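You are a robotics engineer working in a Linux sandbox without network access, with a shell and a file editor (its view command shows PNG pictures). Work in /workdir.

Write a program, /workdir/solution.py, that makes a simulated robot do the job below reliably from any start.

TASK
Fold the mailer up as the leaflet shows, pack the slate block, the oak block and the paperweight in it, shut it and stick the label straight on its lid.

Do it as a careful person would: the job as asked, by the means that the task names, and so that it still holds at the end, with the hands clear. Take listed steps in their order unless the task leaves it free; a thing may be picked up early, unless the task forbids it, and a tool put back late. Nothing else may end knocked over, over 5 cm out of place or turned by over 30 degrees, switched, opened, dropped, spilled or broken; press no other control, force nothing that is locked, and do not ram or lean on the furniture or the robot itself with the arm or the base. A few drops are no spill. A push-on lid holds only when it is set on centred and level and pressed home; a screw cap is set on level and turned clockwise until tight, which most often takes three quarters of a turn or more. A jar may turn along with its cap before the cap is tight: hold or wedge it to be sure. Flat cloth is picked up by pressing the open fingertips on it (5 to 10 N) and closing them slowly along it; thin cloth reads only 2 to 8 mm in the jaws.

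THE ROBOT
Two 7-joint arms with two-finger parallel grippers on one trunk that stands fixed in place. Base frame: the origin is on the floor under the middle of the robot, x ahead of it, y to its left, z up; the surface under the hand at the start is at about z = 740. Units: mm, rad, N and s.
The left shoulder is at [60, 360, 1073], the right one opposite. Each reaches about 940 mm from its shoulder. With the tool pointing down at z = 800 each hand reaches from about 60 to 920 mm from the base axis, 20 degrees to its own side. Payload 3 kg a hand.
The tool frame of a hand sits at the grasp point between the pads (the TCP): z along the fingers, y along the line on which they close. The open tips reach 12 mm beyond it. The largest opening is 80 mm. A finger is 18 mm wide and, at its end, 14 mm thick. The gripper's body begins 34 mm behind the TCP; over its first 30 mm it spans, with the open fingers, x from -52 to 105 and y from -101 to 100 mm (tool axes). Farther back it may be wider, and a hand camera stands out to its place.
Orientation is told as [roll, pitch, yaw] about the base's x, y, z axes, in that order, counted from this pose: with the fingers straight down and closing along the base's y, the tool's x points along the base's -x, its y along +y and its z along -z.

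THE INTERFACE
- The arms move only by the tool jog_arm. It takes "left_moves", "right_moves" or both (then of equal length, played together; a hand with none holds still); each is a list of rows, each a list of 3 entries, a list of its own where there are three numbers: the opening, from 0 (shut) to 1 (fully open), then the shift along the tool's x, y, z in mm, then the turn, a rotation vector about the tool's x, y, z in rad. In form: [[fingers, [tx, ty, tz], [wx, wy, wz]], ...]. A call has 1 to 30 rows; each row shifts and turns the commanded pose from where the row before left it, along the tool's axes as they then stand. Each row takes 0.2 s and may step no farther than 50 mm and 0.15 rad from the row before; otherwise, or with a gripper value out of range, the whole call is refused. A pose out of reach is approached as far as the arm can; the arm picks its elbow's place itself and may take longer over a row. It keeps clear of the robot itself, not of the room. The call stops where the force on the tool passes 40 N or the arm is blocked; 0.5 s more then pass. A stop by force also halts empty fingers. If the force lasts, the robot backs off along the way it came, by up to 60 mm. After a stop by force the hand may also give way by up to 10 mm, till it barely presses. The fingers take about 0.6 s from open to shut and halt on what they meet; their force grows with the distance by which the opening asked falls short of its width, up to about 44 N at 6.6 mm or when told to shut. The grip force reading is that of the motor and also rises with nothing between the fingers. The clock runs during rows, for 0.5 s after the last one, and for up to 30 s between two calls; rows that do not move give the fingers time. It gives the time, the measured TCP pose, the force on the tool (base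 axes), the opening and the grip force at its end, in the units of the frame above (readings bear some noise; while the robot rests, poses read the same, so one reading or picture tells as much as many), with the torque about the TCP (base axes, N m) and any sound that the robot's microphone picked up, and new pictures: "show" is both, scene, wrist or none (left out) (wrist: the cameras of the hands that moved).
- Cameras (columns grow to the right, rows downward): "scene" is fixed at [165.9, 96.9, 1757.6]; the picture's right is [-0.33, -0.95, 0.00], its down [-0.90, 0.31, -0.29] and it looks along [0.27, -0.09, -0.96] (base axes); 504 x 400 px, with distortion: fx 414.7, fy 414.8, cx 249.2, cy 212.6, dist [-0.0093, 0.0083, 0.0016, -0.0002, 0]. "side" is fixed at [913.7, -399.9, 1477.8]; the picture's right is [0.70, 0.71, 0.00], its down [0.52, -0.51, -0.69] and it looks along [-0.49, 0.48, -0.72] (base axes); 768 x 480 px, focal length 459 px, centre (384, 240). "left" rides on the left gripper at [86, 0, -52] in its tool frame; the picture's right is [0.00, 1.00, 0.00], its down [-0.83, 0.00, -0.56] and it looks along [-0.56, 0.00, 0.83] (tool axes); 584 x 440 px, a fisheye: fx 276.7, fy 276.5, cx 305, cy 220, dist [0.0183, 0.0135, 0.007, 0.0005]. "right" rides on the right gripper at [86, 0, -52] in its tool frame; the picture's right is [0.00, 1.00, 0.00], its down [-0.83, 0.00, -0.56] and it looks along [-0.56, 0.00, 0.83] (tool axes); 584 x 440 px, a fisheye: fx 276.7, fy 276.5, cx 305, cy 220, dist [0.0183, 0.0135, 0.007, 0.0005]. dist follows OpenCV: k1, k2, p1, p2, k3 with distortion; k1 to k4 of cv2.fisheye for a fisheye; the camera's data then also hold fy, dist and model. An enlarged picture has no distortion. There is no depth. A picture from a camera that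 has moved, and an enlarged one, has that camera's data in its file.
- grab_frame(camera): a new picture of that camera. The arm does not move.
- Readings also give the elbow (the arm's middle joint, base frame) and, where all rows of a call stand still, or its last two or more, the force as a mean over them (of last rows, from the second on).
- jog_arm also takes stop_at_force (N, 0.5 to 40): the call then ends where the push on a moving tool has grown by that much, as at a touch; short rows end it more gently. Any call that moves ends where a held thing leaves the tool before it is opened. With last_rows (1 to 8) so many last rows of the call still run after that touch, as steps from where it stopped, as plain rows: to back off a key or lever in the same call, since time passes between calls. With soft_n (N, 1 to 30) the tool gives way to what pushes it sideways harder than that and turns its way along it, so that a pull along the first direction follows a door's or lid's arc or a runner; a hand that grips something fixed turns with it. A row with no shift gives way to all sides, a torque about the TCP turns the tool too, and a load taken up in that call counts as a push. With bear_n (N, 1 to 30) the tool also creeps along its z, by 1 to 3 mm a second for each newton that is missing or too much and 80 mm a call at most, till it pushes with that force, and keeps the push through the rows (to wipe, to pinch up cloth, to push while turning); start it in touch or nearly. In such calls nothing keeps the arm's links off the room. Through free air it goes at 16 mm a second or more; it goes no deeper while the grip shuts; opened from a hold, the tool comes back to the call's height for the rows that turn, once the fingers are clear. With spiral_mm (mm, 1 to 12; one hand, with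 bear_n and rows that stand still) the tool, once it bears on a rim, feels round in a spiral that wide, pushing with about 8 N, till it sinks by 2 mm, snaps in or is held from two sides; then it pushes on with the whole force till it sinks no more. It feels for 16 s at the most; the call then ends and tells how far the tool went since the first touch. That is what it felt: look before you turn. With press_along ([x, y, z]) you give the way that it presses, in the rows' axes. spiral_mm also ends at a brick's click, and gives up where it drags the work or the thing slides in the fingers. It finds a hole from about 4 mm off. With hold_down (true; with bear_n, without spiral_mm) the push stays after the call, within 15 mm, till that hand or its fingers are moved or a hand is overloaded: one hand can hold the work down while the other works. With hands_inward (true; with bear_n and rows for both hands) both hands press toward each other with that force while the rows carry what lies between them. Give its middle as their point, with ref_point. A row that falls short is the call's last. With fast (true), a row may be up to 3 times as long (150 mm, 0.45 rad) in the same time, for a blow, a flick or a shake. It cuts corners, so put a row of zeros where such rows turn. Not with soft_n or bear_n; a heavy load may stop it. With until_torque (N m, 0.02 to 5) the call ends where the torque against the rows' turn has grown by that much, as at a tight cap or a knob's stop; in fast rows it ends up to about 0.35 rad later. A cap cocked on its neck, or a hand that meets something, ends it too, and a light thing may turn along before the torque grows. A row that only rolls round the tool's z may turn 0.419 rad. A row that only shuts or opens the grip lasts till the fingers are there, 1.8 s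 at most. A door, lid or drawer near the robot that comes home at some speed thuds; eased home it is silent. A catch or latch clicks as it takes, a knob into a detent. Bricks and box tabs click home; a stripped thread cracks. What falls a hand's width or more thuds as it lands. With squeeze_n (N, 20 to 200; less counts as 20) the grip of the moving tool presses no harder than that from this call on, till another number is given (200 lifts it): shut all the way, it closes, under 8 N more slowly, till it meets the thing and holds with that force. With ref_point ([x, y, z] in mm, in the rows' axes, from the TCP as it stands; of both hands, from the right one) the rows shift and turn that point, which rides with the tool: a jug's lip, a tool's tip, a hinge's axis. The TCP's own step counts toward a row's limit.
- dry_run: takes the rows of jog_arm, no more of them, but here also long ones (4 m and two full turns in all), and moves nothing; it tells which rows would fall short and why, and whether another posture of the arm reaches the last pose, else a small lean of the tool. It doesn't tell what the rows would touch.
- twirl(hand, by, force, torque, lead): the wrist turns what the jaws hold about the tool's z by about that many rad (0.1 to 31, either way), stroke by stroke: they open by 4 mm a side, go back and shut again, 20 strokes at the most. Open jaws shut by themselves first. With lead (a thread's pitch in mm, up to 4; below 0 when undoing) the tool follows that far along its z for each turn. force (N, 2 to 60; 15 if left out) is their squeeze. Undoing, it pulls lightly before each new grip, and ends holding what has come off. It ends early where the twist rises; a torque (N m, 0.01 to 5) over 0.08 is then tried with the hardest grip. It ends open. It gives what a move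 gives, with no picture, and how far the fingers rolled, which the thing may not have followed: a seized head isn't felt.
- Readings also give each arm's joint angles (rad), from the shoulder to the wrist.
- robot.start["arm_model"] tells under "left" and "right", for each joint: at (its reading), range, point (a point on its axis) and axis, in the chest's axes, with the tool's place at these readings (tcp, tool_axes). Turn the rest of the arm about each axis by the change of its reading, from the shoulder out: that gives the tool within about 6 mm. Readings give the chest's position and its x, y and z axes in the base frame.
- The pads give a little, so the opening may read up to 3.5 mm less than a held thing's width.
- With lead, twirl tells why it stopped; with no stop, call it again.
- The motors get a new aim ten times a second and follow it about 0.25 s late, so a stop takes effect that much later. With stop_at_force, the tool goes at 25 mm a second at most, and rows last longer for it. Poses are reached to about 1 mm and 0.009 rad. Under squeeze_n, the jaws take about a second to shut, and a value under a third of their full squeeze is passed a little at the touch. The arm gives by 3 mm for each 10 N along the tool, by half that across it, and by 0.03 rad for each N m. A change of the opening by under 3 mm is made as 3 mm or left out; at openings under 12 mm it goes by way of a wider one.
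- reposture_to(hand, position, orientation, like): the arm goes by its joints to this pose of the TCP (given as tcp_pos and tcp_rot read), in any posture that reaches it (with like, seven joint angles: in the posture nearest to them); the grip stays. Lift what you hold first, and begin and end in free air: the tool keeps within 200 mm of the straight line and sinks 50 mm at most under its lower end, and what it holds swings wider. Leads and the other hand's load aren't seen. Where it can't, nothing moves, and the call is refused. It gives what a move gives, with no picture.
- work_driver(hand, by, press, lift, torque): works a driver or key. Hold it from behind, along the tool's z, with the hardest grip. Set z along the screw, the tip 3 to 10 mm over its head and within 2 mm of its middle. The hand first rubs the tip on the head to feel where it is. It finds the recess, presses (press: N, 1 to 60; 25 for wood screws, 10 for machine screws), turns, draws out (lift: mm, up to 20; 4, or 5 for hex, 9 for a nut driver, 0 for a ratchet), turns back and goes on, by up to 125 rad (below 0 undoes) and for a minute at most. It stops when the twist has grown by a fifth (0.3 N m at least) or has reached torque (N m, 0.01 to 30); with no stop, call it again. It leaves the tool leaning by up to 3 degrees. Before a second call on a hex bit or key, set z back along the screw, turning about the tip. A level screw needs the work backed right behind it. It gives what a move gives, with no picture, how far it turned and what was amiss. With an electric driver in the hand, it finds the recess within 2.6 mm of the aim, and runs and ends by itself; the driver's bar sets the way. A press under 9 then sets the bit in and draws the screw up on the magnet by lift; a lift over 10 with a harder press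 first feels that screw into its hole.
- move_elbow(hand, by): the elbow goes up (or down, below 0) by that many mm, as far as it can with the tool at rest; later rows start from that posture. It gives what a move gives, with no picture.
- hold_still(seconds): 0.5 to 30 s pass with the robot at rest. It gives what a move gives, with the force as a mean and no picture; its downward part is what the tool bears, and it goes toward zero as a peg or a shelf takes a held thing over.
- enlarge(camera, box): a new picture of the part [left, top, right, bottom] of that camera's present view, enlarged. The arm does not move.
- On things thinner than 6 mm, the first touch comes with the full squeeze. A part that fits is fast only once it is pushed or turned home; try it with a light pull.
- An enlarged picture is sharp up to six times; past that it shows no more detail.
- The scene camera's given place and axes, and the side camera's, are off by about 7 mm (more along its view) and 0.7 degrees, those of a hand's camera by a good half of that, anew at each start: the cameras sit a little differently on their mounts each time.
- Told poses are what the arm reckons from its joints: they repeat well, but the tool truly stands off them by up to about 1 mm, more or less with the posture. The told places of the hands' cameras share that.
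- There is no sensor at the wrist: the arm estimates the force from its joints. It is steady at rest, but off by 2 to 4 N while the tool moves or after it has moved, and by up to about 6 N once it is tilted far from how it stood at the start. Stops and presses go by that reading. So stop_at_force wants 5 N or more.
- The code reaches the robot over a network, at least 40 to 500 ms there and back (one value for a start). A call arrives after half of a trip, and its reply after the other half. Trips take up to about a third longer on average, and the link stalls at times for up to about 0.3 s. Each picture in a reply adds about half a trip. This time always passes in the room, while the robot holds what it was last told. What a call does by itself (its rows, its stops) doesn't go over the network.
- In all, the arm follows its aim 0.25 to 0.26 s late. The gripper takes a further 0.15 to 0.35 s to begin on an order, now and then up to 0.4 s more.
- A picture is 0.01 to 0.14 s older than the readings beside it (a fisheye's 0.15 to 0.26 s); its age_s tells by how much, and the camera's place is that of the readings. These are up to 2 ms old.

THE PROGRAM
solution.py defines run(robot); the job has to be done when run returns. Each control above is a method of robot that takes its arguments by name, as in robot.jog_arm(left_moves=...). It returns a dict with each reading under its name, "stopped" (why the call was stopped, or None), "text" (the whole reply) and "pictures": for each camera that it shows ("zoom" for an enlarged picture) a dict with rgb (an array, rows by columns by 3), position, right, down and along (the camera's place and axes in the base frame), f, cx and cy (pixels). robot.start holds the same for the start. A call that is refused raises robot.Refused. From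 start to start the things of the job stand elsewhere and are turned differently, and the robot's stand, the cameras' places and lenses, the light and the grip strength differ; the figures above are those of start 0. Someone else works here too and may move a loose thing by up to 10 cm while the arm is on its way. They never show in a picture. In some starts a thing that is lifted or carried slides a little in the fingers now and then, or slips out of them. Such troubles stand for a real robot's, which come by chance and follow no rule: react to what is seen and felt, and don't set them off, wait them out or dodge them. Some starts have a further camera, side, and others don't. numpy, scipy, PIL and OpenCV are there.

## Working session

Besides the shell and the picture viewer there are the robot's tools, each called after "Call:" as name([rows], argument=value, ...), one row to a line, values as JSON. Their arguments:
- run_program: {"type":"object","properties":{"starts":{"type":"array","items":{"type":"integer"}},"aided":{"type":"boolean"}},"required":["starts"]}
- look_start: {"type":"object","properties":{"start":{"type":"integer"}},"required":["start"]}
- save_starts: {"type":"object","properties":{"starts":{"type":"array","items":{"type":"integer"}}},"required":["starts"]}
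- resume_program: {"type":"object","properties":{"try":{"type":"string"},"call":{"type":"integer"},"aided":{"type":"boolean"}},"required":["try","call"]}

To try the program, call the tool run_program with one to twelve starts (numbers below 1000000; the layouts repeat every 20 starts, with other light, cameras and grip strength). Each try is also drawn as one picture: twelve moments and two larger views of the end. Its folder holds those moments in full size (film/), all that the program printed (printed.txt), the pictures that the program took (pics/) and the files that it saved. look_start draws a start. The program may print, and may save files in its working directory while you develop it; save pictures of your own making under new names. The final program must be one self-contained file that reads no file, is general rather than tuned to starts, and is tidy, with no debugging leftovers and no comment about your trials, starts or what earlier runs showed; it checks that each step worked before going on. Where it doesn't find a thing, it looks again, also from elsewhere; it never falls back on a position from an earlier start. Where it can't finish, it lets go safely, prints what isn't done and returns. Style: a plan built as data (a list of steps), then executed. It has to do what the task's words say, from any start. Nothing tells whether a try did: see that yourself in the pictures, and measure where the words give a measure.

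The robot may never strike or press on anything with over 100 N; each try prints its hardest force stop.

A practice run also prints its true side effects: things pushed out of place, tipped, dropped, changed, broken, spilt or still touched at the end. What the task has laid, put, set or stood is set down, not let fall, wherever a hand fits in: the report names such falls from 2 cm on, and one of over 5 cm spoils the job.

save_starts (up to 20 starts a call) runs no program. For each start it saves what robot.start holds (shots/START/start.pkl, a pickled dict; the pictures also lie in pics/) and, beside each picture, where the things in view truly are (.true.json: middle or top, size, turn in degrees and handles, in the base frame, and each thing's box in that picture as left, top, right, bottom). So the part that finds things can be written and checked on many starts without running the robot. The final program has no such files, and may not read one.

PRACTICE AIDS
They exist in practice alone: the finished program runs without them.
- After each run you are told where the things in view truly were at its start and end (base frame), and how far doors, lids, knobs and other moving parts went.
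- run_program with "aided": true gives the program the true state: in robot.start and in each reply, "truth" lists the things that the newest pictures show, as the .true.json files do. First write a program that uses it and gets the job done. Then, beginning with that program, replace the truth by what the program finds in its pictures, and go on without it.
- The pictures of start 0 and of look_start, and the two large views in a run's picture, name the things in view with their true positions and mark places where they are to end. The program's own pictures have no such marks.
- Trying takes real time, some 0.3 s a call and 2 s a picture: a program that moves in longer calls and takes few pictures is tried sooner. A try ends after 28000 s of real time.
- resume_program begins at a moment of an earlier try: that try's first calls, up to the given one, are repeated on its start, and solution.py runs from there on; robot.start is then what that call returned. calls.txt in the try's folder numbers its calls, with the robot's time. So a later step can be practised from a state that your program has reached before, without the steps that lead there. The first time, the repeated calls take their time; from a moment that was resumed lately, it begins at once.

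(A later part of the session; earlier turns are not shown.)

```bash
cd /workdir; cat src/40_folds*
```

```text
# ================================================================ plans for folding
# Each is written for the working hand at the mailer's +x end; the other end is its mirror image.

LOW, HIGH = 150., 300.          # heights for crossing over the flat blank and over the upright lid


def grip(hand, pose, least=.8, most=6.):
    """Shuts the jaws and makes sure that something of the right thickness is in them."""
    def check(job):
        if not least <= job.arms.width(hand) <= most:
            raise Setback(f'the {hand} jaws shut to {job.arms.width(hand):.0f} mm')
    return [move(hand, opened(pose, 0), 10, squeeze_n=200), Call(check)]


def bear_down(hand, pose, force, forward=0.):
    return [Touch(hand, pose), Press(hand, vec(0, -forward, -force))]


def let_up(hand, pose):
    return move(hand, shifted(pose, z=14), 4)


# ---------------------------------------------------------------- the front wall

def floor_hold(x, turn):
    return tip_at(vec(x, 28, BOARD), -Z, attitude(turn - 90, 33, turn + 90), FULL)


def loosen_front(angles, holder, worker, turn, force=14.):
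    """Lifts the front wall's edge off the table by the friction of a pad's corner, till the crease gives."""
    R = attitude(-65)
    corner = R @ vec(np.sign(R[1, 0]) * 8.6, finger_towards(R, -Y) * FULL / 2, 12)

    def edge(wall, overlap, z=.6):
        return on_panel('front', {'front': wall}, 78, FRONT_EDGE + overlap) - corner + z * Z, R, FULL

    def bear_on_edge(job):
        before = job.push(worker)
        job.move({worker: [edge(0, 6)]}, 1.5)
        job.offset[worker] += np.clip((force - (job.push(worker) - before) @ Y) / 1.3, -1, 10) * Y

    hold, on_floor = floor_hold(30, turn), tip_at(vec(40, -25, BOARD), -Z, R, FULL)
    return [Reach(worker, shifted(on_floor, z=7), LOW), Touch(worker, on_floor),
            move(worker, [shifted(on_floor, z=30), edge(0, -10, 30), edge(0, -10, 3)], 25),
            Reach(holder, shifted(hold, z=7), LOW), *bear_down(holder, hold, 24, 5),
            move(worker, [edge(0, -8), edge(0, -3)], 3), Call(bear_on_edge), move(worker, edge(0, 6), 1.5),
            move(worker, [edge(wall, 6) for wall in (8, 12, 20, 24, 28, 32, 36, 40)], 3),
            move(worker, [edge(30, 4), edge(20, 2), edge(14, -3), edge(14, -20), edge(14, -20, 30)], 4),
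            let_up(holder, hold)]


def raise_front(angles, holder, worker, turn, skew):
    """Gets a fingertip under the loosened wall and folds it far enough over that it springs back upright."""
    def behind(wall, overlap=None):
        R = attitude(skew * np.interp(wall, [90, 141], [25, 12]) - 90, 8, -90 if skew > 0 else -122)
        frame = panel_frame('front', {'front': wall})[0]
        edge = on_panel('front', {'front': wall}, 80 if skew > 0 else np.interp(wall, [40, 100], [35, 72]), FRONT_EDGE)
        overlap = np.interp(wall, [30, 70, 90], [6, 4, 1.5]) if overlap is None else overlap
        depth, push, finger = np.interp(wall, [8, 14, 40, 80], [5, 8, 8, 12]), frame[:, 2], finger_towards(R, -X)
        if R[:, 2] @ push >= 0:
            return tip_at(edge + depth * frame[:, 1] + overlap * push, push, R, FULL, finger)
        across = unit(np.cross(R[:, 2], np.cross(-frame[:, 1], push)))
        return tip_at(edge + depth * R[:, 2] + overlap * across, across, R, FULL, finger)

    hold = floor_hold(-40, turn)
    return [Reach(holder, shifted(hold, z=7), LOW), Reach(worker, shifted(behind(8, -10), z=6), LOW),
            *bear_down(holder, hold, 20), move(worker, [behind(8, -10), behind(8)], 3),
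            move(worker, [behind(wall) for wall in (14, 22, 30)], 4), move(worker, [behind(wall) for wall in (40, 50, 60)], 6),
            move(worker, [behind(wall) for wall in range(70, 131, 10)], 10), move(worker, behind(143), 4), Wait(8),
            move(worker, [behind(wall) for wall in range(125, 64, -15)]
                 + [shifted(behind(65), y=-10), shifted(behind(65), y=-10, z=60)], 14),
            let_up(holder, hold)]


def front_pinch(angles, x=-52, lean=25, depth=18):
    """The jaws astride the front wall, clear of the work at the +x end."""
    return (on_panel('front', angles, x, FRONT_EDGE + depth, BOARD / 2),
            rot(X, 90 - angles['front']) @ attitude(180, lean, 180), 50)


def take_front(hand, pinch, height):
    before = shifted(pinch, y=-15)
    return [Reach(hand, backed(before, 50), height), move(hand, [before, pinch], 15), *grip(hand, pinch)]


def leave_front(hand, pinch):
    before = shifted(pinch, y=-15)
    return [move(hand, pinch, 10), move(hand, [before, backed(before, 55)], 20)]


def tilted(pinch, angle, lift):
    """The pinch that tips the whole mailer up about the foot of its front wall."""
    foot, turn = vec(0, -51.5, BOARD / 2), rot(X, angle)
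    return foot + turn @ (pinch[0] - foot) + lift * Z, turn @ pinch[1], 0


def tip_up(hand, pinch, *tilts):
    return [PutBack(hand, [move(hand, opened(pinch, 0), 10, turn=.07)]),
            move(hand, [tilted(pinch, *tilt) for tilt in tilts], 15, turn=.1)]


def slide(world, side, holder, way):
    """Draws the mailer over the table by its front wall, through these places."""
    pinch = front_pinch(world.angles)
    path = [BASE.local_pose(place.seen_from(side).pose(shifted(opened(pinch, 0), z=2))) for place in way]
    return [Within(world.mailer.seen_from(side)), *take_front(holder, pinch, HIGH if world.angles['back'] > 20 else LOW),
            Within(BASE), move(holder, path, 15, turn=.07),
            Within(way[-1].seen_from(side)), move(holder, opened(pinch, 0), 4), *leave_front(holder, pinch)]


# ---------------------------------------------------------------- the back wall

def raise_back(angles, holder, worker):
    """Tips the blank up to get a finger under the tuck, then swings the back wall over by that long lever."""
    def lever(wall, bend=1., out=0):
        R = attitude(-90, np.interp(wall, [15, 60, 120], [56, 50, 40]), 0)
        chain, finger = {'back': wall, 'lid': 10 * bend, 'tuck': 2 * bend}, finger_towards(R, X)
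        edge = on_panel('tuck', chain, 77.5 + out - np.interp(wall, [60, 110], [0, 6]), np.interp(wall, [30, 70, 120], [245, 258, 250]))
        corners = list(product((-8.7, 8.7), (0, finger * 14), (0, 22)))
        return edge - support(R, corners, panel_normal('tuck', chain)) - R @ vec(0, finger * FULL / 2, -10), R, FULL

    pinch = front_pinch(angles, -30, 0, 20)
    on_floor = tip_at(vec(-45, 0, BOARD), -Z, attitude(-90, 14, 90), 50)
    on_flap = tip_at(vec(-175, 0, BOARD), -Z, attitude(180, 20, 180), 66)
    return [*take_front(holder, pinch, LOW), *tip_up(holder, pinch, (5, 30), (42, 40)),
            Reach(worker, lever(13, 0, 55), 170), move(worker, lever(13, 0), 15),
            move(holder, [tilted(pinch, 25, 25), tilted(pinch, 0, 0)], 15, turn=.1), *leave_front(holder, pinch),
            Reach(holder, shifted(on_floor, z=25), 130), move(holder, shifted(on_floor, z=7), 6), *bear_down(holder, on_floor, 16),
            move(worker, [lever(wall) for wall in (10, 16, 25, 35, 45, 55, 66)], 18),
            move(worker, [lever(50, .6), lever(38, .3), lever(28, .1)], 25), let_up(holder, on_floor),
            Reach(holder, shifted(on_flap, z=7), 130), *bear_down(holder, on_flap, 18),
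            move(worker, [lever(wall, min(1, (wall - 20) / 40)) for wall in range(40, 131, 10)], 18),
            move(worker, lever(139), 8), Wait(8),
            move(worker, [lever(wall, (wall - 75) / 60) for wall in range(130, 70, -10)] + [lever(70, 0), lever(70, 0, 70)], 25),
            let_up(holder, on_flap)]


# ---------------------------------------------------------------- the side walls

def fold_ears(angles, holder, worker):
    """Hooks each ear part of the way in, then folds both over so that they spring back square."""
    def between(x, y, opening, turn=0):
        R = attitude(180 + turn, 54, turn)
        return vec(x, y, 18) - 12 * R[:, 2], R, opening

    def hook(end, ear, radius, opening=0, turn=0):
        R, cos, sin = between(0, 0, 0, turn)[1], np.cos(np.radians(ear)), np.sin(np.radians(ear))
        point = vec(90 + radius * cos + 1.5 * sin, end * (52 - radius * sin + 1.5 * cos), 18)
        return tip_at(point, vec(-sin, -end * cos, 0), R, opening, finger_towards(R, end * Y) if opening else 0)

    def back(ear, radius):
        return hook(1, ear, radius, np.interp(ear, [0, 30, 50, 70], [66, 52, 36, 30]), np.interp(ear, [30, 90], [0, 22]))

    def front(ear, radius):
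        return hook(-1, ear, radius)

    pinch = front_pinch(angles)
    return [*take_front(holder, pinch, HIGH), Reach(worker, shifted(between(163, 27, 72), z=10), HIGH),
            move(worker, between(118, 27, 72), 15),
            move(worker, [back(*at) for at in ((0, 26), (30, 28), (50, 32), (70, 35), (92, 34))], 8),
            move(worker, [back(65, 37), back(40, 38), shifted(back(35, 38), x=40)], 15),
            move(worker, [shifted(front(0, 26), 45, -20), shifted(front(0, 26), y=-20)], 25),
            move(worker, [front(*at) for at in ((0, 26), (30, 28), (50, 30), (70, 32), (90, 30))], 8),
            move(worker, [front(65, 32), front(38, 34), shifted(front(35, 34), x=35)], 15),
            move(worker, between(150, 2, 70), 20),
            *[move(worker, between(x, 0, opening), 8)
              for x, opening in ((118, 70), (112, 50), (100, 30), (85, 20), (72, 20), (72, 40), (69, 56))],
            Wait(8), move(worker, between(72, 0, 20), 10), move(worker, [between(135, 0, 20), shifted(between(175, 0, 20), z=60)], 15),
            *leave_front(holder, pinch)]


def side_angles(outer, rolled):
    rim = min(.55 * rolled, 90)
    return {('outer', 1): outer, ('rim', 1): rim, ('inner', 1): rolled - rim}


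def raise_side(angles, holder, worker):
    """Lifts the mailer to get a pad under the side flap's end, and creases the outer wall upward."""
    def under(outer, bend=1., out=0):
        R, flap = attitude(-90, np.interp(outer, [30, 80], [40, 22]), 0), side_angles(outer, 14 * bend)
        edge = on_panel(('inner', 1), flap, FLAP_EDGE, -20) + out * X
        return (edge - support(R, [(0, 0, 0), (0, 0, 18)], panel_normal(('inner', 1), flap))
                - R @ vec(0, finger_towards(R, X) * FULL / 2, -6), R, FULL)

    pinch = front_pinch(angles)
    return [*take_front(holder, pinch, HIGH), *tip_up(holder, pinch, (20, 40)),
            Reach(worker, under(10, 0, 40), HIGH), move(worker, under(10, 0), 15), move(holder, opened(pinch, 0), 10, turn=.07),
            move(worker, [under(12, .5)] + [under(outer) for outer in (18, 30, 45, 60, 80)], 12),
            move(worker, [under(60, .6), under(40, 0), under(30, 0), under(30, 0, 35), shifted(under(30, 0, 35), z=50)], 20),
            *leave_front(holder, pinch)]


def roll_side(angles, holder, worker):
    """Rolls the inner wall over the ears and presses its tab home. Until one side is locked the back wall
    leans outward, so the holding hand then keeps it upright by the tuck."""
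    def rolling(outer, rolled):
        R, flap = attitude(-90, np.interp(rolled, [0, 90, 135], [20, 12, 0]), 0), side_angles(outer, rolled)
        push, finger = panel_normal(('inner', 1), flap), finger_towards(R, -X)
        if rolled < 20:
            return (on_panel(('inner', 1), flap, FLAP_EDGE, -22) - support(R, [(0, 0, 0), (0, -finger * 5.5, 22)], push)
                    - R @ vec(0, finger * 45.5, -10), R, 52)
        return tip_at(on_panel(('inner', 1), flap, 167.1 + np.interp(rolled, [20, 90, 135], [43, 47, 56]), -22), push, R, 52, finger)

    def cupping(outer, lean, opening):
        """For a flap that is half rolled: one pad stands it up while the other finger comes over it."""
        R = attitude(-90, lean, 0)
        top = on_panel(('outer', 1), side_angles(outer, 0), 149, -22)
        return top - R @ vec(0, finger_towards(R, X) * opening / 2, 12), R, opening

    def astride(opening, x, z=41):
        return vec(x, -22, z), attitude(-90), opening

    def press_home(job):
        """The squeeze lays the wall flat, with its tab over the slot, and the palm pushes it in as the jaws part.
        A tab that digs into the floor on the way comes free when they ease off."""
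        def squeeze(z):
            job.move({worker: [astride(0, 90, z)] * 4}, 5, {'squeeze_n': 200})
            return job.arms.width(worker) < 11

        def part(z, lower):
            job.move({worker: [astride(12, 90, between) for between in np.linspace(z, lower, 7)[1:]]}, 2)

        def bear(opening, z, force):
            while z > 18 and (tare - job.push(worker))[2] < (12 if 'click' in job.arms.heard else force):
                z -= 1.5
                job.move({worker: [astride(opening, 90, z)]}, 1, {'squeeze_n': 20})
            return z

        tare, pressed = job.push(worker), 0
        for _ in range(6):
            with suppress(Setback):     # jaws that rub under the push may stop the arm, which does no harm
                if squeeze(39):
                    part(39, 33)
                    if 'click' not in job.arms.heard and squeeze(33):
                        z, pressed = bear(0, 33, 25), pressed + 1
                        part(z, z - .6)
                        bear(12, z - .6, 28)
                        job.wait(4)
            if job.arms.width(worker) < 14:
                job.move({worker: [astride(12, 90)]}, 3)
            if 'click' in job.arms.heard or pressed > 1 and outer > 75:
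                job.world = job.world.with_latched(job.frame.side)
                return
            job.move({worker: [astride(job.arms.width(worker) + 5, 88)] * 3}, 5)

    def is_home(job):
        if job.frame.side not in job.world.latched:
            raise Setback('the tab of the inner wall did not click home')

    def by_tuck(wall, opening=0, forward=0):
        return on_panel('tuck', {'back': wall}, -45, TUCK_EDGE - 20, BOARD / 2), rot(X, wall - 90 + forward) @ attitude(180), opening

    if angles['outer', -1] < 75:
        pinch, upright = by_tuck(angles['back'], 70, min(14, 90 - angles['back'])), shifted(by_tuck(88.5), z=-1)
        hold = [Reach(holder, backed(pinch, 40), HIGH), move(holder, pinch, 15), *grip(holder, pinch),
                move(holder, [by_tuck(wall) for wall in np.linspace(angles['back'], 82, 3)[1:]] + [upright], 10)]
        let_go = [move(holder, opened(upright, 40), 10), move(holder, backed(opened(upright, 40), 50), 20)]
    else:
        hold, let_go = take_front(holder, front_pinch(angles), HIGH), leave_front(holder, front_pinch(angles))
    outer, rolled = angles['outer', 1], angles['rim', 1] + angles['inner', 1]
    if outer > 75:
        roll = [Reach(worker, astride(52, 69.5, 100), HIGH)]
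    elif rolled > 65:
        roll = [Reach(worker, shifted(cupping(outer - 12, 40, FULL), 60, 0, 50), HIGH), move(worker, cupping(outer - 12, 40, FULL), 12),
                move(worker, [cupping(wall, 40, FULL) for wall in np.linspace(outer, 90, 4)], 6),
                move(worker, [cupping(90, lean, opening) for lean, opening in ((40, 66), (40, 52), (25, 52), (10, 52))], 8),
                move(worker, rolling(90, 128), 8)]
    else:
        roll = [Reach(worker, shifted(rolling(38, 0), x=20), HIGH),
                move(worker, [rolling(*at) for at in ((38, 0), (50, 6), (70, 12), (90, 15), (90, 30), (90, 50))], 10),
                move(worker, [rolling(90, part) for part in (70, 90, 110, 128)], 8)]
    return [*hold, *roll, move(worker, [astride(opening, 95.5 - opening / 2) for opening in (52, 52, 42, 42, 32, 32, 22, 22)], 5),
            Call(press_home), move(worker, [astride(24, 90)] * 2, 3), move(worker, astride(24, 90, 106), 15), *let_go, Call(is_home)]


# ---------------------------------------------------------------- the lid
# Nothing latches the lid: the spring of its wings and its tuck holds it, so these are creased no further than need be.

def lid_angles(lid, tuck=0, wing=0):
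    return {'back': 90, 'lid': lid, 'tuck': tuck, ('wing', 1): wing}


def tuck_pinch(lid, tuck, opening=0, ahead=0):
    """The jaws astride the tuck's edge at the -x end, where turning it is mostly a roll of the wrist."""
    return (on_panel('tuck', lid_angles(lid, tuck), -58, LID_EDGE + 44, BOARD / 2),
            rot(X, lid + tuck + ahead) @ attitude(0, 70, 180), opening)


def take_tuck(hand, angles):
    pinch = tuck_pinch(angles['lid'], angles['tuck'], 60)
    return [Reach(hand, backed(pinch, 55), HIGH), move(hand, pinch, 15), *grip(hand, pinch)]


def leave_tuck(hand, lid, tuck):
    pinch = tuck_pinch(lid, tuck, 60)
    return [move(hand, opened(pinch, 0), 12, turn=.1), move(hand, pinch, 10), move(hand, backed(pinch, 70), 20)]


def crease_tuck(angles, holder, worker):
    """Here the holding hand is at the +x end."""
    pinch = mirrored(front_pinch(angles))
    return [*take_front(holder, pinch, HIGH), *take_tuck(worker, angles),
            move(worker, [tuck_pinch(lid, tuck, ahead=3) for lid, tuck in ((-3, 12), (-6, 25), (-9, 45), (-11, 65), (-12, 86))], 12, turn=.1),
            Wait(6), *leave_tuck(worker, -2, 52), *leave_front(holder, pinch)]


def crease_lid(angles, worker):
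    return [*take_tuck(worker, angles),
            move(worker, [tuck_pinch(lid, tuck) for lid, tuck in ((20, 28), (35, 22), (50, 20), (62, 20))], 12, turn=.1),
            Wait(8), move(worker, tuck_pinch(48, 30), 12, turn=.1), *leave_tuck(worker, 36, 42)]


def on_wing(wing, lid):
    R, bent = rot(X, .7 * lid) @ attitude(-90, 32, 0), lid_angles(lid, wing=wing)
    return tip_at(on_panel(('wing', 1), bent, 127, 177), panel_normal(('wing', 1), bent), R, FULL, finger_towards(R, -X))


def crease_wing(angles, holder, worker):
    lid = 14
    return [*take_tuck(holder, angles), move(holder, tuck_pinch(lid, 22), 12, turn=.1),
            Reach(worker, shifted(on_wing(-15, lid), 30, 0, 60), HIGH), move(worker, on_wing(-15, lid), 20),
            move(worker, [on_wing(wing, lid) for wing in (0, 20, 40, 60, 80, 92)], 8),
            move(worker, [on_wing(60, lid), on_wing(35, lid), shifted(on_wing(35, lid), 30, 0, 80)], 12),
            *leave_tuck(holder, 28, 42)]


def put_wings_in(angles, holder, worker):
    """Both hands press the wings square and draw the lid down till the side walls have them."""
    def both(poses, speed):
        return Move({worker: poses, holder: [mirrored(pose) for pose in poses]}, speed, {'turn': .06})

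    start = shifted(on_wing(25, angles['lid']), 20, 0, 50)
    return [Reach(worker, start, HIGH), Reach(holder, mirrored(start), HIGH), both([on_wing(25, angles['lid'])], 15),
            both([on_wing(*at) for at in ((55, 24), (75, 20), (95, 20), (95, 30), (95, 40), (70, 40))], 6),
            both([shifted(on_wing(70, 40), 25), shifted(on_wing(70, 40), 70, 0, 90)], 15)]


def shut_lid(angles, holder, worker):
    """Rolls the tuck down with one finger and shuts the lid with the other."""
    def on_tuck(lid, tuck, radius, back=0, opening=None):
        R, bent = rot(X, -back) @ attitude(0), lid_angles(lid, tuck)
        point = on_panel('tuck', bent, 22, LID_EDGE + radius)
        if opening is None:
            hinge, corner = on_panel('lid', bent, 0, 118.3), on_panel('lid', bent, 0, LID_EDGE)
            opening = np.interp(point[2], [hinge[2], corner[2]], [hinge[1], corner[1]]) - point[1]
        return point - R @ vec(0, finger_towards(R, -Y) * opening / 2, 12), R, opening

    def on_lid(lid, spare):
        point = on_panel('lid', lid_angles(lid), 22, LID_EDGE - 48)
        opening = point[1] - on_panel('lid', lid_angles(lid), 0, LID_EDGE, BOARD / 2)[1] + BOARD / 2 + spare
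        return point + vec(0, -opening / 2, 12), attitude(0), opening

    start = on_tuck(angles['lid'], min(angles['tuck'] - 8, 60), 46, 15, 78)
    rolling = ((40, 55, 46, 10, 78), (42, 70, 46, 5, 78), (44, 85, 46, 0, 78), (46, 100, 46, 0, 78), (48, 113, 44), (55, 113, 36), (62, 112, 28))
    closing = ((66, 8), (72, 12), (80, 14), (86, 16), (90, 16))
    R = attitude(180, 22, 180)
    rim = vec(-96.5, 7, 69.5) - 12 * R[:, 2], R, 56
    return [Reach(holder, backed(rim, 30), HIGH), move(holder, shifted(rim, z=6), 8), *bear_down(holder, rim, 14),
            Reach(worker, shifted(start, z=30), HIGH), move(worker, start, 10),
            *[move(worker, [on_tuck(*at)] * 2, 5) for at in rolling], *[move(worker, [on_lid(*at)] * 2, 4) for at in closing],
            move(worker, shifted(on_lid(90, 16), z=-6), 2), Wait(10), move(worker, shifted(on_lid(90, 16), z=6), 3),
            move(worker, shifted(on_lid(90, 16), z=60), 15), move(holder, backed(rim, 14), 4), move(holder, backed(rim, 50), 15)]
```

```bash
cd /workdir; cat src/45_pack* src/60_job*
```

```text
# ================================================================ plans for the blocks and the label

CARRY = 60., 140., HIGH     # heights for carrying a block, the lowest that is clear being the best
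OVER_WALLS, ON_RIMS = 104., 35.5    # heights of the hand when a block in it clears the walls, and when its palm lies on them

# The hand is too wide to let a block go nearer than 28 mm to a side wall, so the second one pushes the first aside.
# name: (how far the fingertips reach down its sides, where along the floor it goes down and then where it is left)
PACKING = {'slate block': (11, [-39]), 'oak block': (6, [18, -12]), 'paperweight': (12, [36])}


def gripped_size(name, camera):
    """The block's extent along the jaws' pads and between them."""
    return BLOCKS[name][:2] if camera % 180 == 0 else BLOCKS[name][1::-1]


def block_grasp(world, name, camera, depth):
    """The jaws astride the block, opened as far as its neighbours allow."""
    place, R = world.blocks[name], attitude(camera)
    others = [block_box(*other) for other in world.blocks.items() if other[0] != name]
    for opening in np.minimum(gripped_size(name, camera)[1] + vec(24, 18, 12, 8), FULL):
        fingers = place.points([R @ (x, y * (opening / 2 + 14), -8) for x in (-9, 0, 9) for y in (-1, 1)])
        if clearance(as_balls(fingers), others) > 4:
            break
    return vec(0, 0, BLOCKS[name][2] + 12 - depth), R, opening


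def carrying(place, name, camera):
    return Aloof(place, [(x, y, 6, 14) for x, y in rectangle(*np.subtract(gripped_size(name, camera), 24))])


def at_height(pose, z, opening=None):
    return vec(*pose[0][:2], z), pose[1], pose[2] if opening is None else opening


def set_block_down(hand, grasp, height):
    held = opened(grasp, 0)
    return [move(hand, [at_height(held, height), shifted(held, z=25)], 25), move(hand, shifted(held, z=9), 8), Touch(hand, held),
            move(hand, shifted(held, z=.5), 2), move(hand, shifted(grasp, z=.5), 2), move(hand, shifted(grasp, z=40), 15)]


def take_block(world, name, hand, camera, height, depth=13):
    place, grasp, width = world.blocks[name], block_grasp(world, name, camera, depth), gripped_size(name, camera)[1]
    return [carrying(place, name, camera), Reach(hand, at_height(grasp, 140), HIGH), Call(lambda job: job.glance_at_block(hand, name)),
            move(hand, at_height(grasp, 45), 30), move(hand, grasp, 4), *grip(hand, grasp, width - 4, width + 2),
            PutBack(hand, [Within(place), *set_block_down(hand, grasp, height)]), move(hand, at_height(grasp, height, 0), 20)]


def half_way(place, camera, height, frame, goal):
    """A pose between the lifted block and its goal. It settles which way round the hand turns, should the block lie a little otherwise."""
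    return part_way(frame.local_pose(place.pose((height * Z, attitude(camera), 0))), goal, .5)


def park_block(world, name, hand, camera, height, spot):
    grasp = block_grasp(world, name, camera, 13)
    return [*take_block(world, name, hand, camera, height), carrying(spot, name, camera),
            move(hand, half_way(world.blocks[name], camera, height, spot, at_height(grasp, height, 0)), 25), *set_block_down(hand, grasp, height)]


def pack_block(world, name, hand, camera, height):
    """Brings a block in from the front and lowers it as far as the hand goes in."""
    def over(x, z, opening=0, y=-6):
        return vec(x, y, z), attitude(-90), opening

    def is_on_rims(job):
        if not -3 < job.offset[hand][2] < 5:
            raise Setback(f'the {name} did not go in')

    (depth, stops), place, parted = PACKING[name], world.blocks[name], BLOCKS[name][1] + 5
    (x, y, _), high = world.mailer.local(place.origin), max(height, OVER_WALLS)
    nearing = [over(x, height, y=min(y, -60)), over(np.clip(x, -200, 200), high, y=np.clip(y, -140, -60))]
    nearing.insert(0, half_way(place, camera, height, world.mailer, nearing[0]))
    entering = [over(stops[0], high, y=-60), over(stops[0], OVER_WALLS)]
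    putting_back = [move(hand, (nearing + entering)[::-1], 20), Within(place), *set_block_down(hand, block_grasp(world, name, camera, depth), height)]
    return [*take_block(world, name, hand, camera, height, depth), carrying(world.mailer, name, camera), move(hand, nearing, 25),
            Within(world.mailer), PutBack(hand, putting_back), move(hand, entering, 25),
            move(hand, over(stops[0], ON_RIMS + 8), 5, stop_at_force=8), Touch(hand, over(stops[0], ON_RIMS)), Call(is_on_rims),
            move(hand, [over(x, ON_RIMS + 1.5) for x in stops], 4), move(hand, over(stops[-1], ON_RIMS + 1.5, parted), 4),
            move(hand, over(stops[-1], 110, parted), 15)]


LABEL_PADS = rot(X, 45) @ attitude(0)


def peel_label(hand, R, steep):
    """The lower pad bends the label's free end up along its arc, so that the jaws can shut on it clear of the feeder.
    It starts well under that end, which it would otherwise push back."""
    def pad(y, z, opening=30 + 1.7 * steep):
        lower = rot(X, -steep) @ LABEL_PADS @ vec(0, finger_towards(LABEL_PADS, -Z) * opening / 2, -3)
        return vec(0, y - LABEL_LENGTH / 2, FEEDER_TOP + z) - lower, rot(X, -steep) @ R, opening

    under = 1.5 + .3 * steep
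    arc = [pad(*at) for at in np.linspace((under + 1, 9, 30 + 1.7 * steep), (7 + .25 * steep, 18 + .1 * steep, 30), 6)]
    return [Reach(hand, pad(.5 * steep - 40, 70), 200), Call(lambda job: job.glance_at_label(hand)), move(hand, pad(-22, 30), 20),
            move(hand, [pad(-22, -5 - under / 2), pad(under, -5 - under / 2)], 8), move(hand, arc, 2), *grip(hand, arc[-1], 0, 1.5),
            move(hand, pad(40, 85, 0), 4), move(hand, pad(1.5 * steep, 150, 0), 15), Call(lambda job: job.check_feeder(hand))]


def lay_label(hand, R, presser, x, bearing):
    """Lowers the label far end first, pins that end and lets the near end go."""
    def rising(slope):
        return rot(X, -slope) @ -Y

    def held(slope, length, opening=0):
        return far_end + length * rising(slope) + 3 * LABEL_PADS[:, 2], R, opening

    def lower(job):
        """The jaws take more of the label at one time than at another, so the pinning hand looks how far it hangs out of them."""
        surplus = job.eyes.label_end(presser, job.frame, far_end + aloft, -rising(49))
        if surplus is None:
            job.world = replace(job.world, peeled=None, feeder=NOWHERE)
            raise Mishap('the label is not in the jaws')
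        job.move({hand: [shifted(held(49, 85 + surplus), z=aloft[2])]}, 8)
        job.move({hand: [held(slope, length + surplus) for slope, length in ((49, 85), (44, 85), (35, 84.5), (25, 83))]}, 4)
        job.offset[hand] = surplus * rising(18)

    far_end, aloft = vec(x, 43, 69.5), vec(0, 20, 18)
    pin, parted = tip_at(vec(x, 26, 69), -Z, attitude(bearing, 45, bearing), 16), shifted(held(18, 82, 16), 0, 5.6, 5.6)
    return [Reach(hand, shifted(held(49, 85), *aloft), 200), Reach(presser, shifted(backed(pin, 110), z=85), 200),
            Call(lower), move(hand, held(18, 82), 4),
            move(presser, backed(pin, 40), 25), move(presser, shifted(pin, z=8), 8), *bear_down(presser, pin, 10),
            note(peeled=None), move(hand, parted, 4), move(hand, shifted(parted, y=-36), 2), move(hand, backed(shifted(parted, y=-40), 90), 15),
            let_up(presser, pin), move(presser, backed(pin, 120), 25)]


def stick_label(world, side, worker, holder, skew, slew, steep):
    """`skew` turns the pinning hand aside, `slew` and `steep` the carrying one, for the sake of their arms."""
    worker, side, slew = grasp = world.peeled or (worker, side, slew)
    R, holder = LABEL_PADS @ rot(Y, slew), HANDS[worker == 'left']
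    peel = [] if world.peeled else [Aloof(world.feeder.seen_from(side), ()), *peel_label(worker, R, steep), note(peeled=grasp)]
    return [*peel, Within(world.mailer.seen_from(side)),
            *lay_label(worker, R, holder, 15 * side, 90 + skew * side * (1 if holder == 'left' else -1))]


def press_label(world, hand, bearing):
    dabs = [tip_at(vec(0, y, 68 + .03 * y), -Z, attitude(bearing, 10, bearing), 16) for y in (17, 1, -15, -31, 33)]
    return [Within(world.label), Reach(hand, shifted(dabs[0], z=25), HIGH),
            *[step for dab in dabs for step in (move(hand, shifted(dab, z=7), 8), *bear_down(hand, dab, 9), move(hand, shifted(dab, z=7), 5))]]


REST = {'left': (vec(430, 320, 320), attitude(150), FULL), 'right': (vec(430, -290, 320), attitude(215), FULL)}


# ================================================================ carrying plans out

class Job:
    ATTEMPTS = 7

    def __init__(self, robot):
        self.arms = Arms(robot)
        self.linkages = {hand: Linkage(robot.start, hand) for hand in HANDS}
        self.planner, self.eyes = Planner(self.arms, self.linkages), Eyes(self.arms, self.linkages)
        self.world, self.frame, self.posture, self.put_backs = None, BASE, None, {}
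        self.offset, self.tare = ({hand: np.zeros(3) for hand in HANDS} for _ in range(2))

    def undone(self):
        return [(stage, task) for stage in JOB for task in stage.tasks if not self.world or not task.done(self.world)]

    def work(self):
        """Looks, does the first task that is not yet done, and looks again, till none is left."""
        self.world, attempts, fewest = self.eyes.survey(self), Counter(), np.inf
        while self.undone():
            before, (stage, task), fewest = self.world, self.undone()[0], min(fewest, len(self.undone()))
            plan = self.planner.next_plan(before, stage)
            if not plan or plan.margin < -30:
                raise Setback(f'found no safe way to {task.name}')
            attempts[fewest, task.name, plan.name] += 1
            if attempts[fewest, task.name, plan.name] > self.ATTEMPTS:
                raise Setback(f'could not {plan.name}')
            try:
                self.execute(plan.steps, plan.postures)
            except Setback as setback:
                if self.world is not plan.outcome and not isinstance(setback, Mishap):
                    self.planner.distrust(plan, before)
                self.let_go()
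            self.go_to_lookouts(self.world)
            self.world = self.eyes.look(self, self.world, before if self.world is plan.outcome else plan.outcome)

    def execute(self, steps, postures=None):
        self.put_backs, self.arms.heard = {}, ''
        for index, step in enumerate(steps):
            self.posture = postures.get(index) if postures else None
            getattr(self, type(step).__name__.lower())(*step)

    def let_go(self):
        """Draws the empty hands back, sets down what the others hold, and draws them back too."""
        def withdraw(hand):
            clear = self.arms.aim[hand]
            if not (self.world and self.world.carries_label(hand)):
                clear = opened(clear, max(clear[2], min(self.arms.width(hand) + 14, FULL)))
            for pose, speed in ((clear, 5), (backed(clear, 60), 10), (raised_to(backed(clear, 60), HIGH), 25)):
                self.arms.go({hand: [pose]}, speed)

        put_backs = self.put_backs
        for hand in sorted(HANDS, key=self.arms.holds):
            for attempt in range(4):
                with suppress(Setback):
                    if hand in put_backs and self.arms.holds(hand) and attempt < 2:
                        (self.frame, steps), self.offset[hand] = put_backs[hand], np.zeros(3)
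                        self.execute(steps)
                    if self.arms.aim[hand][0][2] < TABLE + HIGH - 1:
                        withdraw(hand)
                    break

    def go_to_lookouts(self, world, roll=0):
        """A hand that cannot get to its lookout stays where it is."""
        for hand in HANDS:
            pose, (position, axes, _) = lookout(hand, world.mailer, roll), self.arms.aim[hand]
            if np.linalg.norm(position - BASE.points(pose[0])) > 20 or abs(axes - pose[1]).max() > .3:
                steps = [Within(BASE), Reach(hand, opened(pose, 0) if world.carries_label(hand) else pose, HIGH)]
                postures = Rehearsal(steps, self.arms.aim).choose(self.linkages, self.arms.joints(), world.fixtures(), cKDTree([Z]))[1]
                with suppress(Setback):
                    self.execute(steps if postures else [], postures)

    # ------------------------------------------------------------ one method for each kind of step

    def within(self, place):
        self.frame = place

    def aloof(self, place, _load):
        self.frame = place

    def reach(self, hand, pose, height):
        goal, now = self.frame.pose(pose), self.arms.aim[hand]
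        self.offset[hand] = np.zeros(3)
        if now[0][2] < TABLE + height - 1:
            self.arms.go({hand: [raised_to(now, height)]})
        start = raised_to(now, height), self.arms.joints()[hand]
        stops = [(self.linkages[hand].tool_pose(posture), posture) for posture in self.linkages[hand].stations(start[1], self.posture)]
        for before, stop in zip([start, *stops], [*stops, (raised_to(goal, height), self.posture)]):
            try:
                self.arms.swing(hand, *stop)
            except Setback:
                self.arms.swing(hand, *before)
                raise
        if goal[0][2] < TABLE + height - 1 or abs(goal[2] - now[2]) > 1:
            easing = [shifted(goal, z=z) for z in (60, 35, 15, 0) if z == 0 or goal[0][2] + z < TABLE + height]
            self.arms.go({hand: [raised_to(goal, height), *easing]})

    def move(self, paths, speed, options=()):
        return self.arms.go({hand: [self.frame.pose(shifted(pose, *self.offset[hand])) for pose in path]
                             for hand, path in paths.items()}, speed, **dict(options))

    def touch(self, hand, pose):
        self.tare[hand] = self.push(hand)
        if not self.move({hand: [shifted(pose, z=-8)]}, 2.5, {'stop_at_force': 5}):
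            raise Setback(f'the {hand} hand felt nothing under it')
        self.offset[hand][2] = self.frame.local(self.arms.pose(hand)[0])[2] - pose[0][2]

    def press(self, hand, force):
        for _ in range(4):
            lack = force - (self.push(hand) - self.tare[hand])
            if abs(lack).max() > 2.5:
                step = self.frame.axes @ np.clip(lack / (5, 5, 3), -5, 5)
                self.arms.go({hand: [shifted(self.arms.aim[hand], *step)]}, 2)

    def wait(self, seconds):
        self.arms.call('hold_still', seconds=seconds)

    def call(self, function):
        function(self)

    def putback(self, hand, steps):
        self.put_backs[hand] = self.frame, steps

    def expect(self, world):
        self.world = world

    # ------------------------------------------------------------ for the steps that sense

    def push(self, hand):
        return self.arms.push(hand) @ self.frame.axes

    def glance_at_block(self, hand, name):
        """Looks at the block from just above it, and aims at where it is now."""
        seen = self.eyes.block_under(hand, name, self.frame)
        self.world = replace(self.world, blocks={**self.world.blocks, name: seen or NOWHERE})
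        if not seen or seen.distance(self.frame) > 12 or abs(self.frame.turn_to(seen)) > 12:
            raise Mishap(f'the {name} is not where it was')
        self.frame = seen

    def glance_at_label(self, hand):
        seen = self.eyes.label_under(hand, self.frame)
        if not seen or seen.distance(self.frame) > 20 or abs(self.frame.turn_to(seen)) > 10:
            self.world = replace(self.world, feeder=NOWHERE)
            raise Mishap('the label is not where it was')
        self.frame = seen.seen_from(self.frame.side)

    def check_feeder(self, hand):
        if self.eyes.label_under(hand, self.frame):
            raise Setback('the label stayed on the feeder')


def run(robot):
    job = Job(robot)
    try:
        job.work()
    except Setback as setback:
        job.let_go()
        print(f'Stopped: {setback}. Not done:', ', '.join(task.name for _, task in job.undone()))
```

```bash
cd /workdir; cat src/30_vision*
```

```text
# ================================================================ pictures

CAMERAS = ('scene', *HANDS)


def ramp(values, low, high):
    return np.clip((values - low) / (high - low), 0, 1)


def closed(image, size):
    """The image with its dips filled where they are narrower than `size` pixels."""
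    return cv2.morphologyEx(image, cv2.MORPH_CLOSE, np.ones((2 * round(size / 2) + 1,) * 2, np.uint8))


class View:
    """A picture, its camera, and which of its pixels are free of the robot."""

    def __init__(self, camera, picture, balls, opening, error):
        self.camera, self.rgb = camera, np.float32(picture['rgb'])
        self.told = vec(*picture['position']), np.array([picture[axis] for axis in ('right', 'down', 'along')]).T
        self.focal, self.centre = vec(picture['f'], picture.get('fy', picture['f'])), vec(picture['cx'], picture['cy'])
        self.fisheye = 'fish' in str(picture.get('model'))
        self.dist = np.zeros(5) if picture.get('dist') is None else vec(*picture['dist'])
        self.correct(error)
        self.free = np.ones(self.rgb.shape[:2], np.uint8)
        if camera in HANDS:
            down, right = np.indices(self.free.shape) - self.centre[::-1, None, None]
            self.free[(down > 165) | (down > 66) & (abs(right) > 1.1 * opening) | (np.hypot(down, right) > 290)] = 0
        for ball, pixel in zip(balls, self.project(balls[:, :3])):
            ray = ball[:3] - self.position
            if ray @ self.axes[:, 2] > 40:
                depth = .8 * np.linalg.norm(ray) if self.fisheye else ray @ self.axes[:, 2]
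                cv2.circle(self.free, tuple(map(int, pixel)), int(self.focal[0] * (ball[3] + 16) / depth), 0, -1)
        self.find_clues()

    def correct(self, error):
        """`error` is the camera's shift (mm) and turn (degrees) from its told place, in its own axes."""
        position, axes = self.told
        self.position, self.axes = position + axes @ error[:3], axes @ Rotation.from_rotvec(error[3:], degrees=True).as_matrix()

    def project(self, points):
        """The pixels of these points; far outside the picture for those that lie behind the camera."""
        local = (np.asarray(points) - self.position) @ self.axes
        plane, k = local[..., :2] / np.maximum(local[..., 2:], 1e-3), self.dist
        squared = (plane ** 2).sum(-1, keepdims=True) + 1e-12
        if self.fisheye:
            angle = np.arctan(np.sqrt(squared))
            plane = plane * angle * np.polyval([*k[::-1], 1], angle ** 2) / np.sqrt(squared)
        else:
            tangential, near = vec(k[3], k[2]), np.minimum(squared, 1.2)
            plane = plane * (np.polyval([k[4], k[1], k[0], 1], near) + 2 * np.clip(plane @ tangential, -1, 1)[..., None]) + near * tangential
        return np.clip(plane * self.focal + self.centre, -2000, 2000)

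    def pixel_size(self, points):
        return np.linalg.norm(points - self.position, axis=-1) / self.focal[0]

    def sample(self, image, points, outside=0.):
        return at_pixels(image, self.project(points), outside)

    def where_free(self, image, points):
        """The image's values at these points, and NaN where they are hidden."""
        return self.sample(np.where(self.free.reshape(self.free.shape + (1,) * (image.ndim - 2)), image, np.nan), points, np.nan)

    def table_white(self):
        """The colour of the brighter part of the table's middle or, where that is out of sight, of the picture."""
        colours = self.where_free(self.rgb, level_grid(np.arange(460, 760, 8.), np.arange(-240, 520, 8.), 0)).reshape(-1, 3)
        colours = colours[np.isfinite(colours[:, 0])]
        if len(colours) < 400:
            colours = self.rgb[self.free > 0]
        return np.median(colours[colours[:, 0] >= np.percentile(colours[:, 0], 55)], 0)

    def find_clues(self):
        """Scales the colours so that the table is white, and works out the signs of the things."""
        linear = (self.rgb + 8) / np.float32(self.table_white() + 8)
        red, green, blue = cv2.split(linear)
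        grey, size = linear.mean(2), 1.3 * (self.position[2] - TABLE) / self.focal[0]
        self.greenness, warmth = np.log(green / np.maximum(red, blue)), np.log(red / blue)
        is_green, is_warm, shade = ramp(self.greenness, .06, .2), ramp(closed(warmth, 8 / size), .15, .36), -np.log(grey)
        lit = np.log(closed(cv2.blur(grey, (5, 5)), 85 / size))
        self.pattern, self.pallor = closed(warmth, 14 / size) - warmth, np.where(is_green < .3, np.log(blue), np.nan)
        self.clues = {'green': Clue(is_green, green - np.maximum(red, blue), .03),
                      'warm': Clue(is_warm * (1 - is_green), closed(red - blue, 8 / size), .08),
                      'dark': Clue(ramp(closed((shade + lit) * (1 - is_green), 8 / size), .22, .5) * (1 - is_warm),
                                   closed(-grey, 8 / size), .08),
                      'black': Clue(ramp(shade, .45, .8) * (1 - is_green), -grey, .08),
                      'white': Clue(1 - ramp(shade, .3, .6), closed(grey, 5 / size), .1)}


# For each pixel: how likely it shows a thing, a value that falls across the thing's outline, and the least fall that counts.
Clue = namedtuple('Clue', 'likely value least')


def at_pixels(image, pixels, outside=0.):
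    grid = np.float32(pixels if pixels.ndim == 3 else pixels[None])
    values = cv2.remap(np.float32(image), grid, None, cv2.INTER_LINEAR, borderValue=(outside,) * 3)
    return values if pixels.ndim == 3 else values[0]


# ================================================================ fitting shapes to pictures

class Shape:
    """Flat faces on parts that are hinged to each other. Its state is x, y, yaw and the angle of each hinge."""

    def __init__(self, clue, faces, hinges=(), spacing=10):
        """faces: (part, corners anticlockwise as seen from outside); hinges: (parent part, pivot, axis) for the parts after the first."""
        outlines = [along_outline(corners, spacing) for _, corners in faces]
        counts = np.array([len(outline) for outline in outlines])
        self.clue, self.hinges, self.local = clue, hinges, np.vstack(outlines)
        self.part, self.face = np.repeat([part for part, _ in faces], counts), np.repeat(np.arange(len(faces)), counts)
        self.faces = np.split(np.arange(counts.sum()), np.cumsum(counts)[:-1])
        self.next = np.concatenate([np.roll(indices, -1) for indices in self.faces])
        self.axes = np.array([Z] + [axis for _, _, axis in hinges])

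    def points(self, state):
        turns = Rotation.from_rotvec(self.axes * state[2:, None], degrees=True).as_matrix()
        R, t = [turns[0]], [vec(*state[:2], TABLE)]
        for (parent, pivot, _), turn in zip(self.hinges, turns[1:]):
            R.append(R[parent] @ turn)
            t.append(t[parent] + R[parent] @ pivot - R[-1] @ pivot)
        return np.einsum('nij,nj->ni', np.array(R)[self.part], self.local) + np.array(t)[self.part]

    def draw(self, view, points):
        """The silhouette, the pixels of the points, and which of them are on faces turned to the camera."""
        pixels, mask = view.project(points), np.zeros_like(view.free)
        after = pixels[self.next]
        facing = np.bincount(self.face, pixels[:, 1] * after[:, 0] - pixels[:, 0] * after[:, 1]) > 0
        for face in np.flatnonzero(facing):
            cv2.fillPoly(mask, [np.int32(8 * pixels[self.faces[face]])], 1, shift=3)
        return mask, pixels, facing[self.face]

    def matcher(self, views):
        """A function of the state: by how much area (mm²) the silhouettes cover the thing rather than anything else."""
        weights = [(2 * view.clues[self.clue].likely - 1) * view.free for view in views]

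        def match(state):
            points, area = self.points(state), 0.
            for view, weight in zip(views, weights):
                mask = self.draw(view, points)[0]
                area += cv2.mean(weight, mask)[0] * cv2.countNonZero(mask) * view.pixel_size(vec(*state[:2], TABLE)) ** 2
            return area
        return match

    def sureness(self, views, state):
        """The share of the silhouette that shows the thing, times the share of its outline that lies on edges, in the two
        best of the views in which neither the robot nor the mailer hides it."""
        shares = []
        for view in views:
            mask, (found, _, _, tested) = self.draw(view, self.points(state))[0] * view.free, self.edges(view, state, 2)
            if tested > 4 and (self.clue == 'green' or cv2.mean(view.clues['green'].likely, mask)[0] < .3):
                shares.append(cv2.mean(view.clues[self.clue].likely, mask)[0] * len(found) / (tested + 4))
        return np.mean(sorted(shares)[-2:] or 0)

    def edges(self, view, state, reach):
        """Looks across the silhouette, up to `reach` mm: for which points an edge is found, at which pixels,
        its normals, and how many points were in sight."""
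        points, clue = self.points(state), view.clues[self.clue]
        mask, pixels, facing = self.draw(view, points)
        middle, along = (pixels + pixels[self.next]) / 2, pixels[self.next] - pixels
        length = np.linalg.norm(along, axis=1, keepdims=True) + 1e-9
        normal = along[:, ::-1] * (-1, 1) / length
        span = max(2., reach / view.pixel_size(vec(*state[:2], TABLE)))
        steps = np.arange(-span - 1.5, span + 1.6, .5)
        across = middle[:, None] + normal[:, None] * steps[:, None]
        covered = at_pixels(mask, across)
        found = np.flatnonzero(facing & (length[:, 0] > 1.5) & (at_pixels(view.free, across).min(1) > .99)
                               & (covered[:, (steps > 2) & (steps < 6)].max(1) < .5) & (covered[:, (steps < -1) & (steps > -3)].min(1) > .5))
        if not len(found):
            return found, middle[found], normal[found], 0
        profile = sum(at_pixels(clue.value, across[found] + shift * along[found, None]) for shift in (-.33, 0, .33)) / 3
        falls, places = profile[:, :-6] - profile[:, 6:], steps[3:-3]
        peak = np.argmax(falls * (1 - .5 * (places / span) ** 2), 1)
        near = np.maximum(falls - falls[np.arange(len(found)), peak, None] / 2, 0) * (abs(places - places[peak, None]) < 2.1)
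        offset, sharp = near @ places / (near.sum(1) + 1e-9), falls[np.arange(len(found)), peak] > clue.least
        return found[sharp], (middle[found] + normal[found] * offset[:, None])[sharp], normal[found[sharp]], len(found)

    def fit(self, views, state, expected, spread, reaches=(9, 5, 3), cameras=None):
        """The state whose outline lies best on the edges in the pictures, with `spread` as the doubt about the expected one.
        `cameras` holds the cameras' errors if those are to be fitted too."""
        def misses(unknowns):
            points = self.points(unknowns[:len(state)])
            middles, out = (points + points[self.next]) / 2, [(unknowns - prior) / doubt]
            for view, (found, pixels, normals, _) in zip(views, edges):
                if cameras:
                    cameras[view.camera] = unknowns[len(state):].reshape(-1, 6)[CAMERAS.index(view.camera)]
                    view.correct(cameras[view.camera])
                miss = ((view.project(middles[found]) - pixels) * normals).sum(1)
                out.append(np.sign(miss) * np.sqrt(np.log1p(miss ** 2)) / 1.2)
            return np.concatenate(out)

        unknowns, prior, doubt = state, expected, spread
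        if cameras:
            unknowns, prior = np.concatenate([state, *[cameras[camera] for camera in CAMERAS]]), np.r_[expected, np.zeros(18)]
            doubt = np.r_[spread, np.repeat([6, .6, 3, .3, 3, .3], 3)]
        for reach in reaches:
            edges = [self.edges(view, unknowns[:len(state)], reach) for view in views]
            unknowns = unknowns + least_squares(lambda change: misses(unknowns + change), 0 * unknowns, x_scale='jac', max_nfev=8, ftol=1e-3).x
            misses(unknowns)
        return unknowns[:len(state)]


def without(views, *things):
    """These views with the things, each a shape and its place, blotted out."""
    views = [copy(view) for view in views]
    for view, (shape, place) in product(views, things):
        view.free = view.free * (cv2.dilate(shape.draw(view, shape.points(state_of(place)))[0], np.ones((7, 7), np.uint8)) == 0)
    return views


def climb(match, state, steps):
    """Tries steps {index: size} up and down, then shorter ones, for as long as the match gets better."""
    best = match(state)
    for share in (1, .35, .12):
        for _ in range(8):
            before = best
            for (index, size), sign in product(steps.items(), (1, -1)):
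                other = state + sign * share * size * (np.arange(len(state)) == index)
                value = match(other)
                if value > best:
                    state, best = other, value
            if best == before:
                break
    return best, state


def best_of(results):
    return max(results, key=lambda result: result[0])


def box_shape(clue, lower, upper):
    foot = rectangle(*np.subtract(upper, lower)[:2]) + np.add(lower, upper)[:2] / 2
    sides = [[(*a, lower[2]), (*b, lower[2]), (*b, upper[2]), (*a, upper[2])] for a, b in zip(foot, np.roll(foot, -1, 0))]
    return Shape(clue, [(0, corners) for corners in [[(*corner, upper[2]) for corner in foot], *sides]], spacing=8)


def mailer_shape():
    names, faces = list(PANELS), []
    for part, (_, _, _, outline) in enumerate(PANELS.values()):
        corners = outline if cv2.contourArea(np.float32(outline), True) > 0 else outline[::-1]
        faces += [(part, [(*corner, BOARD) for corner in corners]), (part, [(*corner, 0) for corner in corners[::-1]])]
    return Shape('green', faces, [(names.index(parent), vec(*point, BOARD / 2), axis) for parent, point, axis, _ in list(PANELS.values())[1:]])


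def resting_folds():
    """The hinges that move together, by their places in the state, and the angles at which they may come to rest."""
    flap = [(outer, *rolled) for outer in range(0, 61, 10) for rolled in ((0, 0), (24, 30), (48, 62))] + [(90, 70, 105), (90, 90, 90)]
    flaps = [[3 + HINGES.index((panel, end)) for panel in ('outer', 'rim', 'inner')] for end in (1, -1)]
    single = np.setdiff1d(3 + np.arange(len(HINGES)), flaps)
    return [(indices, flap) for indices in flaps] + [([index], range(0, 111, 10)) for index in single]


def state_of(place, angles=None):
    return vec(place.x, place.y, place.yaw, *[angles[name] for name in HINGES if angles])


HINGES = list(PANELS)[1:]
MAILER = mailer_shape()
BLOCK_SHAPES = {name: box_shape('dark' if name == 'slate block' else 'warm', *block_box(name, None)[1:]) for name in BLOCKS}
FEEDER = box_shape('black', (-60, -18, 0), (60, 100, FEEDER_TOP))
LABEL, LID_LABEL = (Shape('white', [(0, np.c_[rectangle(LABEL_WIDTH, LABEL_LENGTH), np.full(4, z)])], spacing=6) for z in (FEEDER_TOP, 69))
LEAFLET = Shape('green', [(0, [rot(X, -LEAFLET_LEAN) @ (x, 0, z) for x, z in rectangle(420, 310) + (0, 150)])], spacing=30)
```

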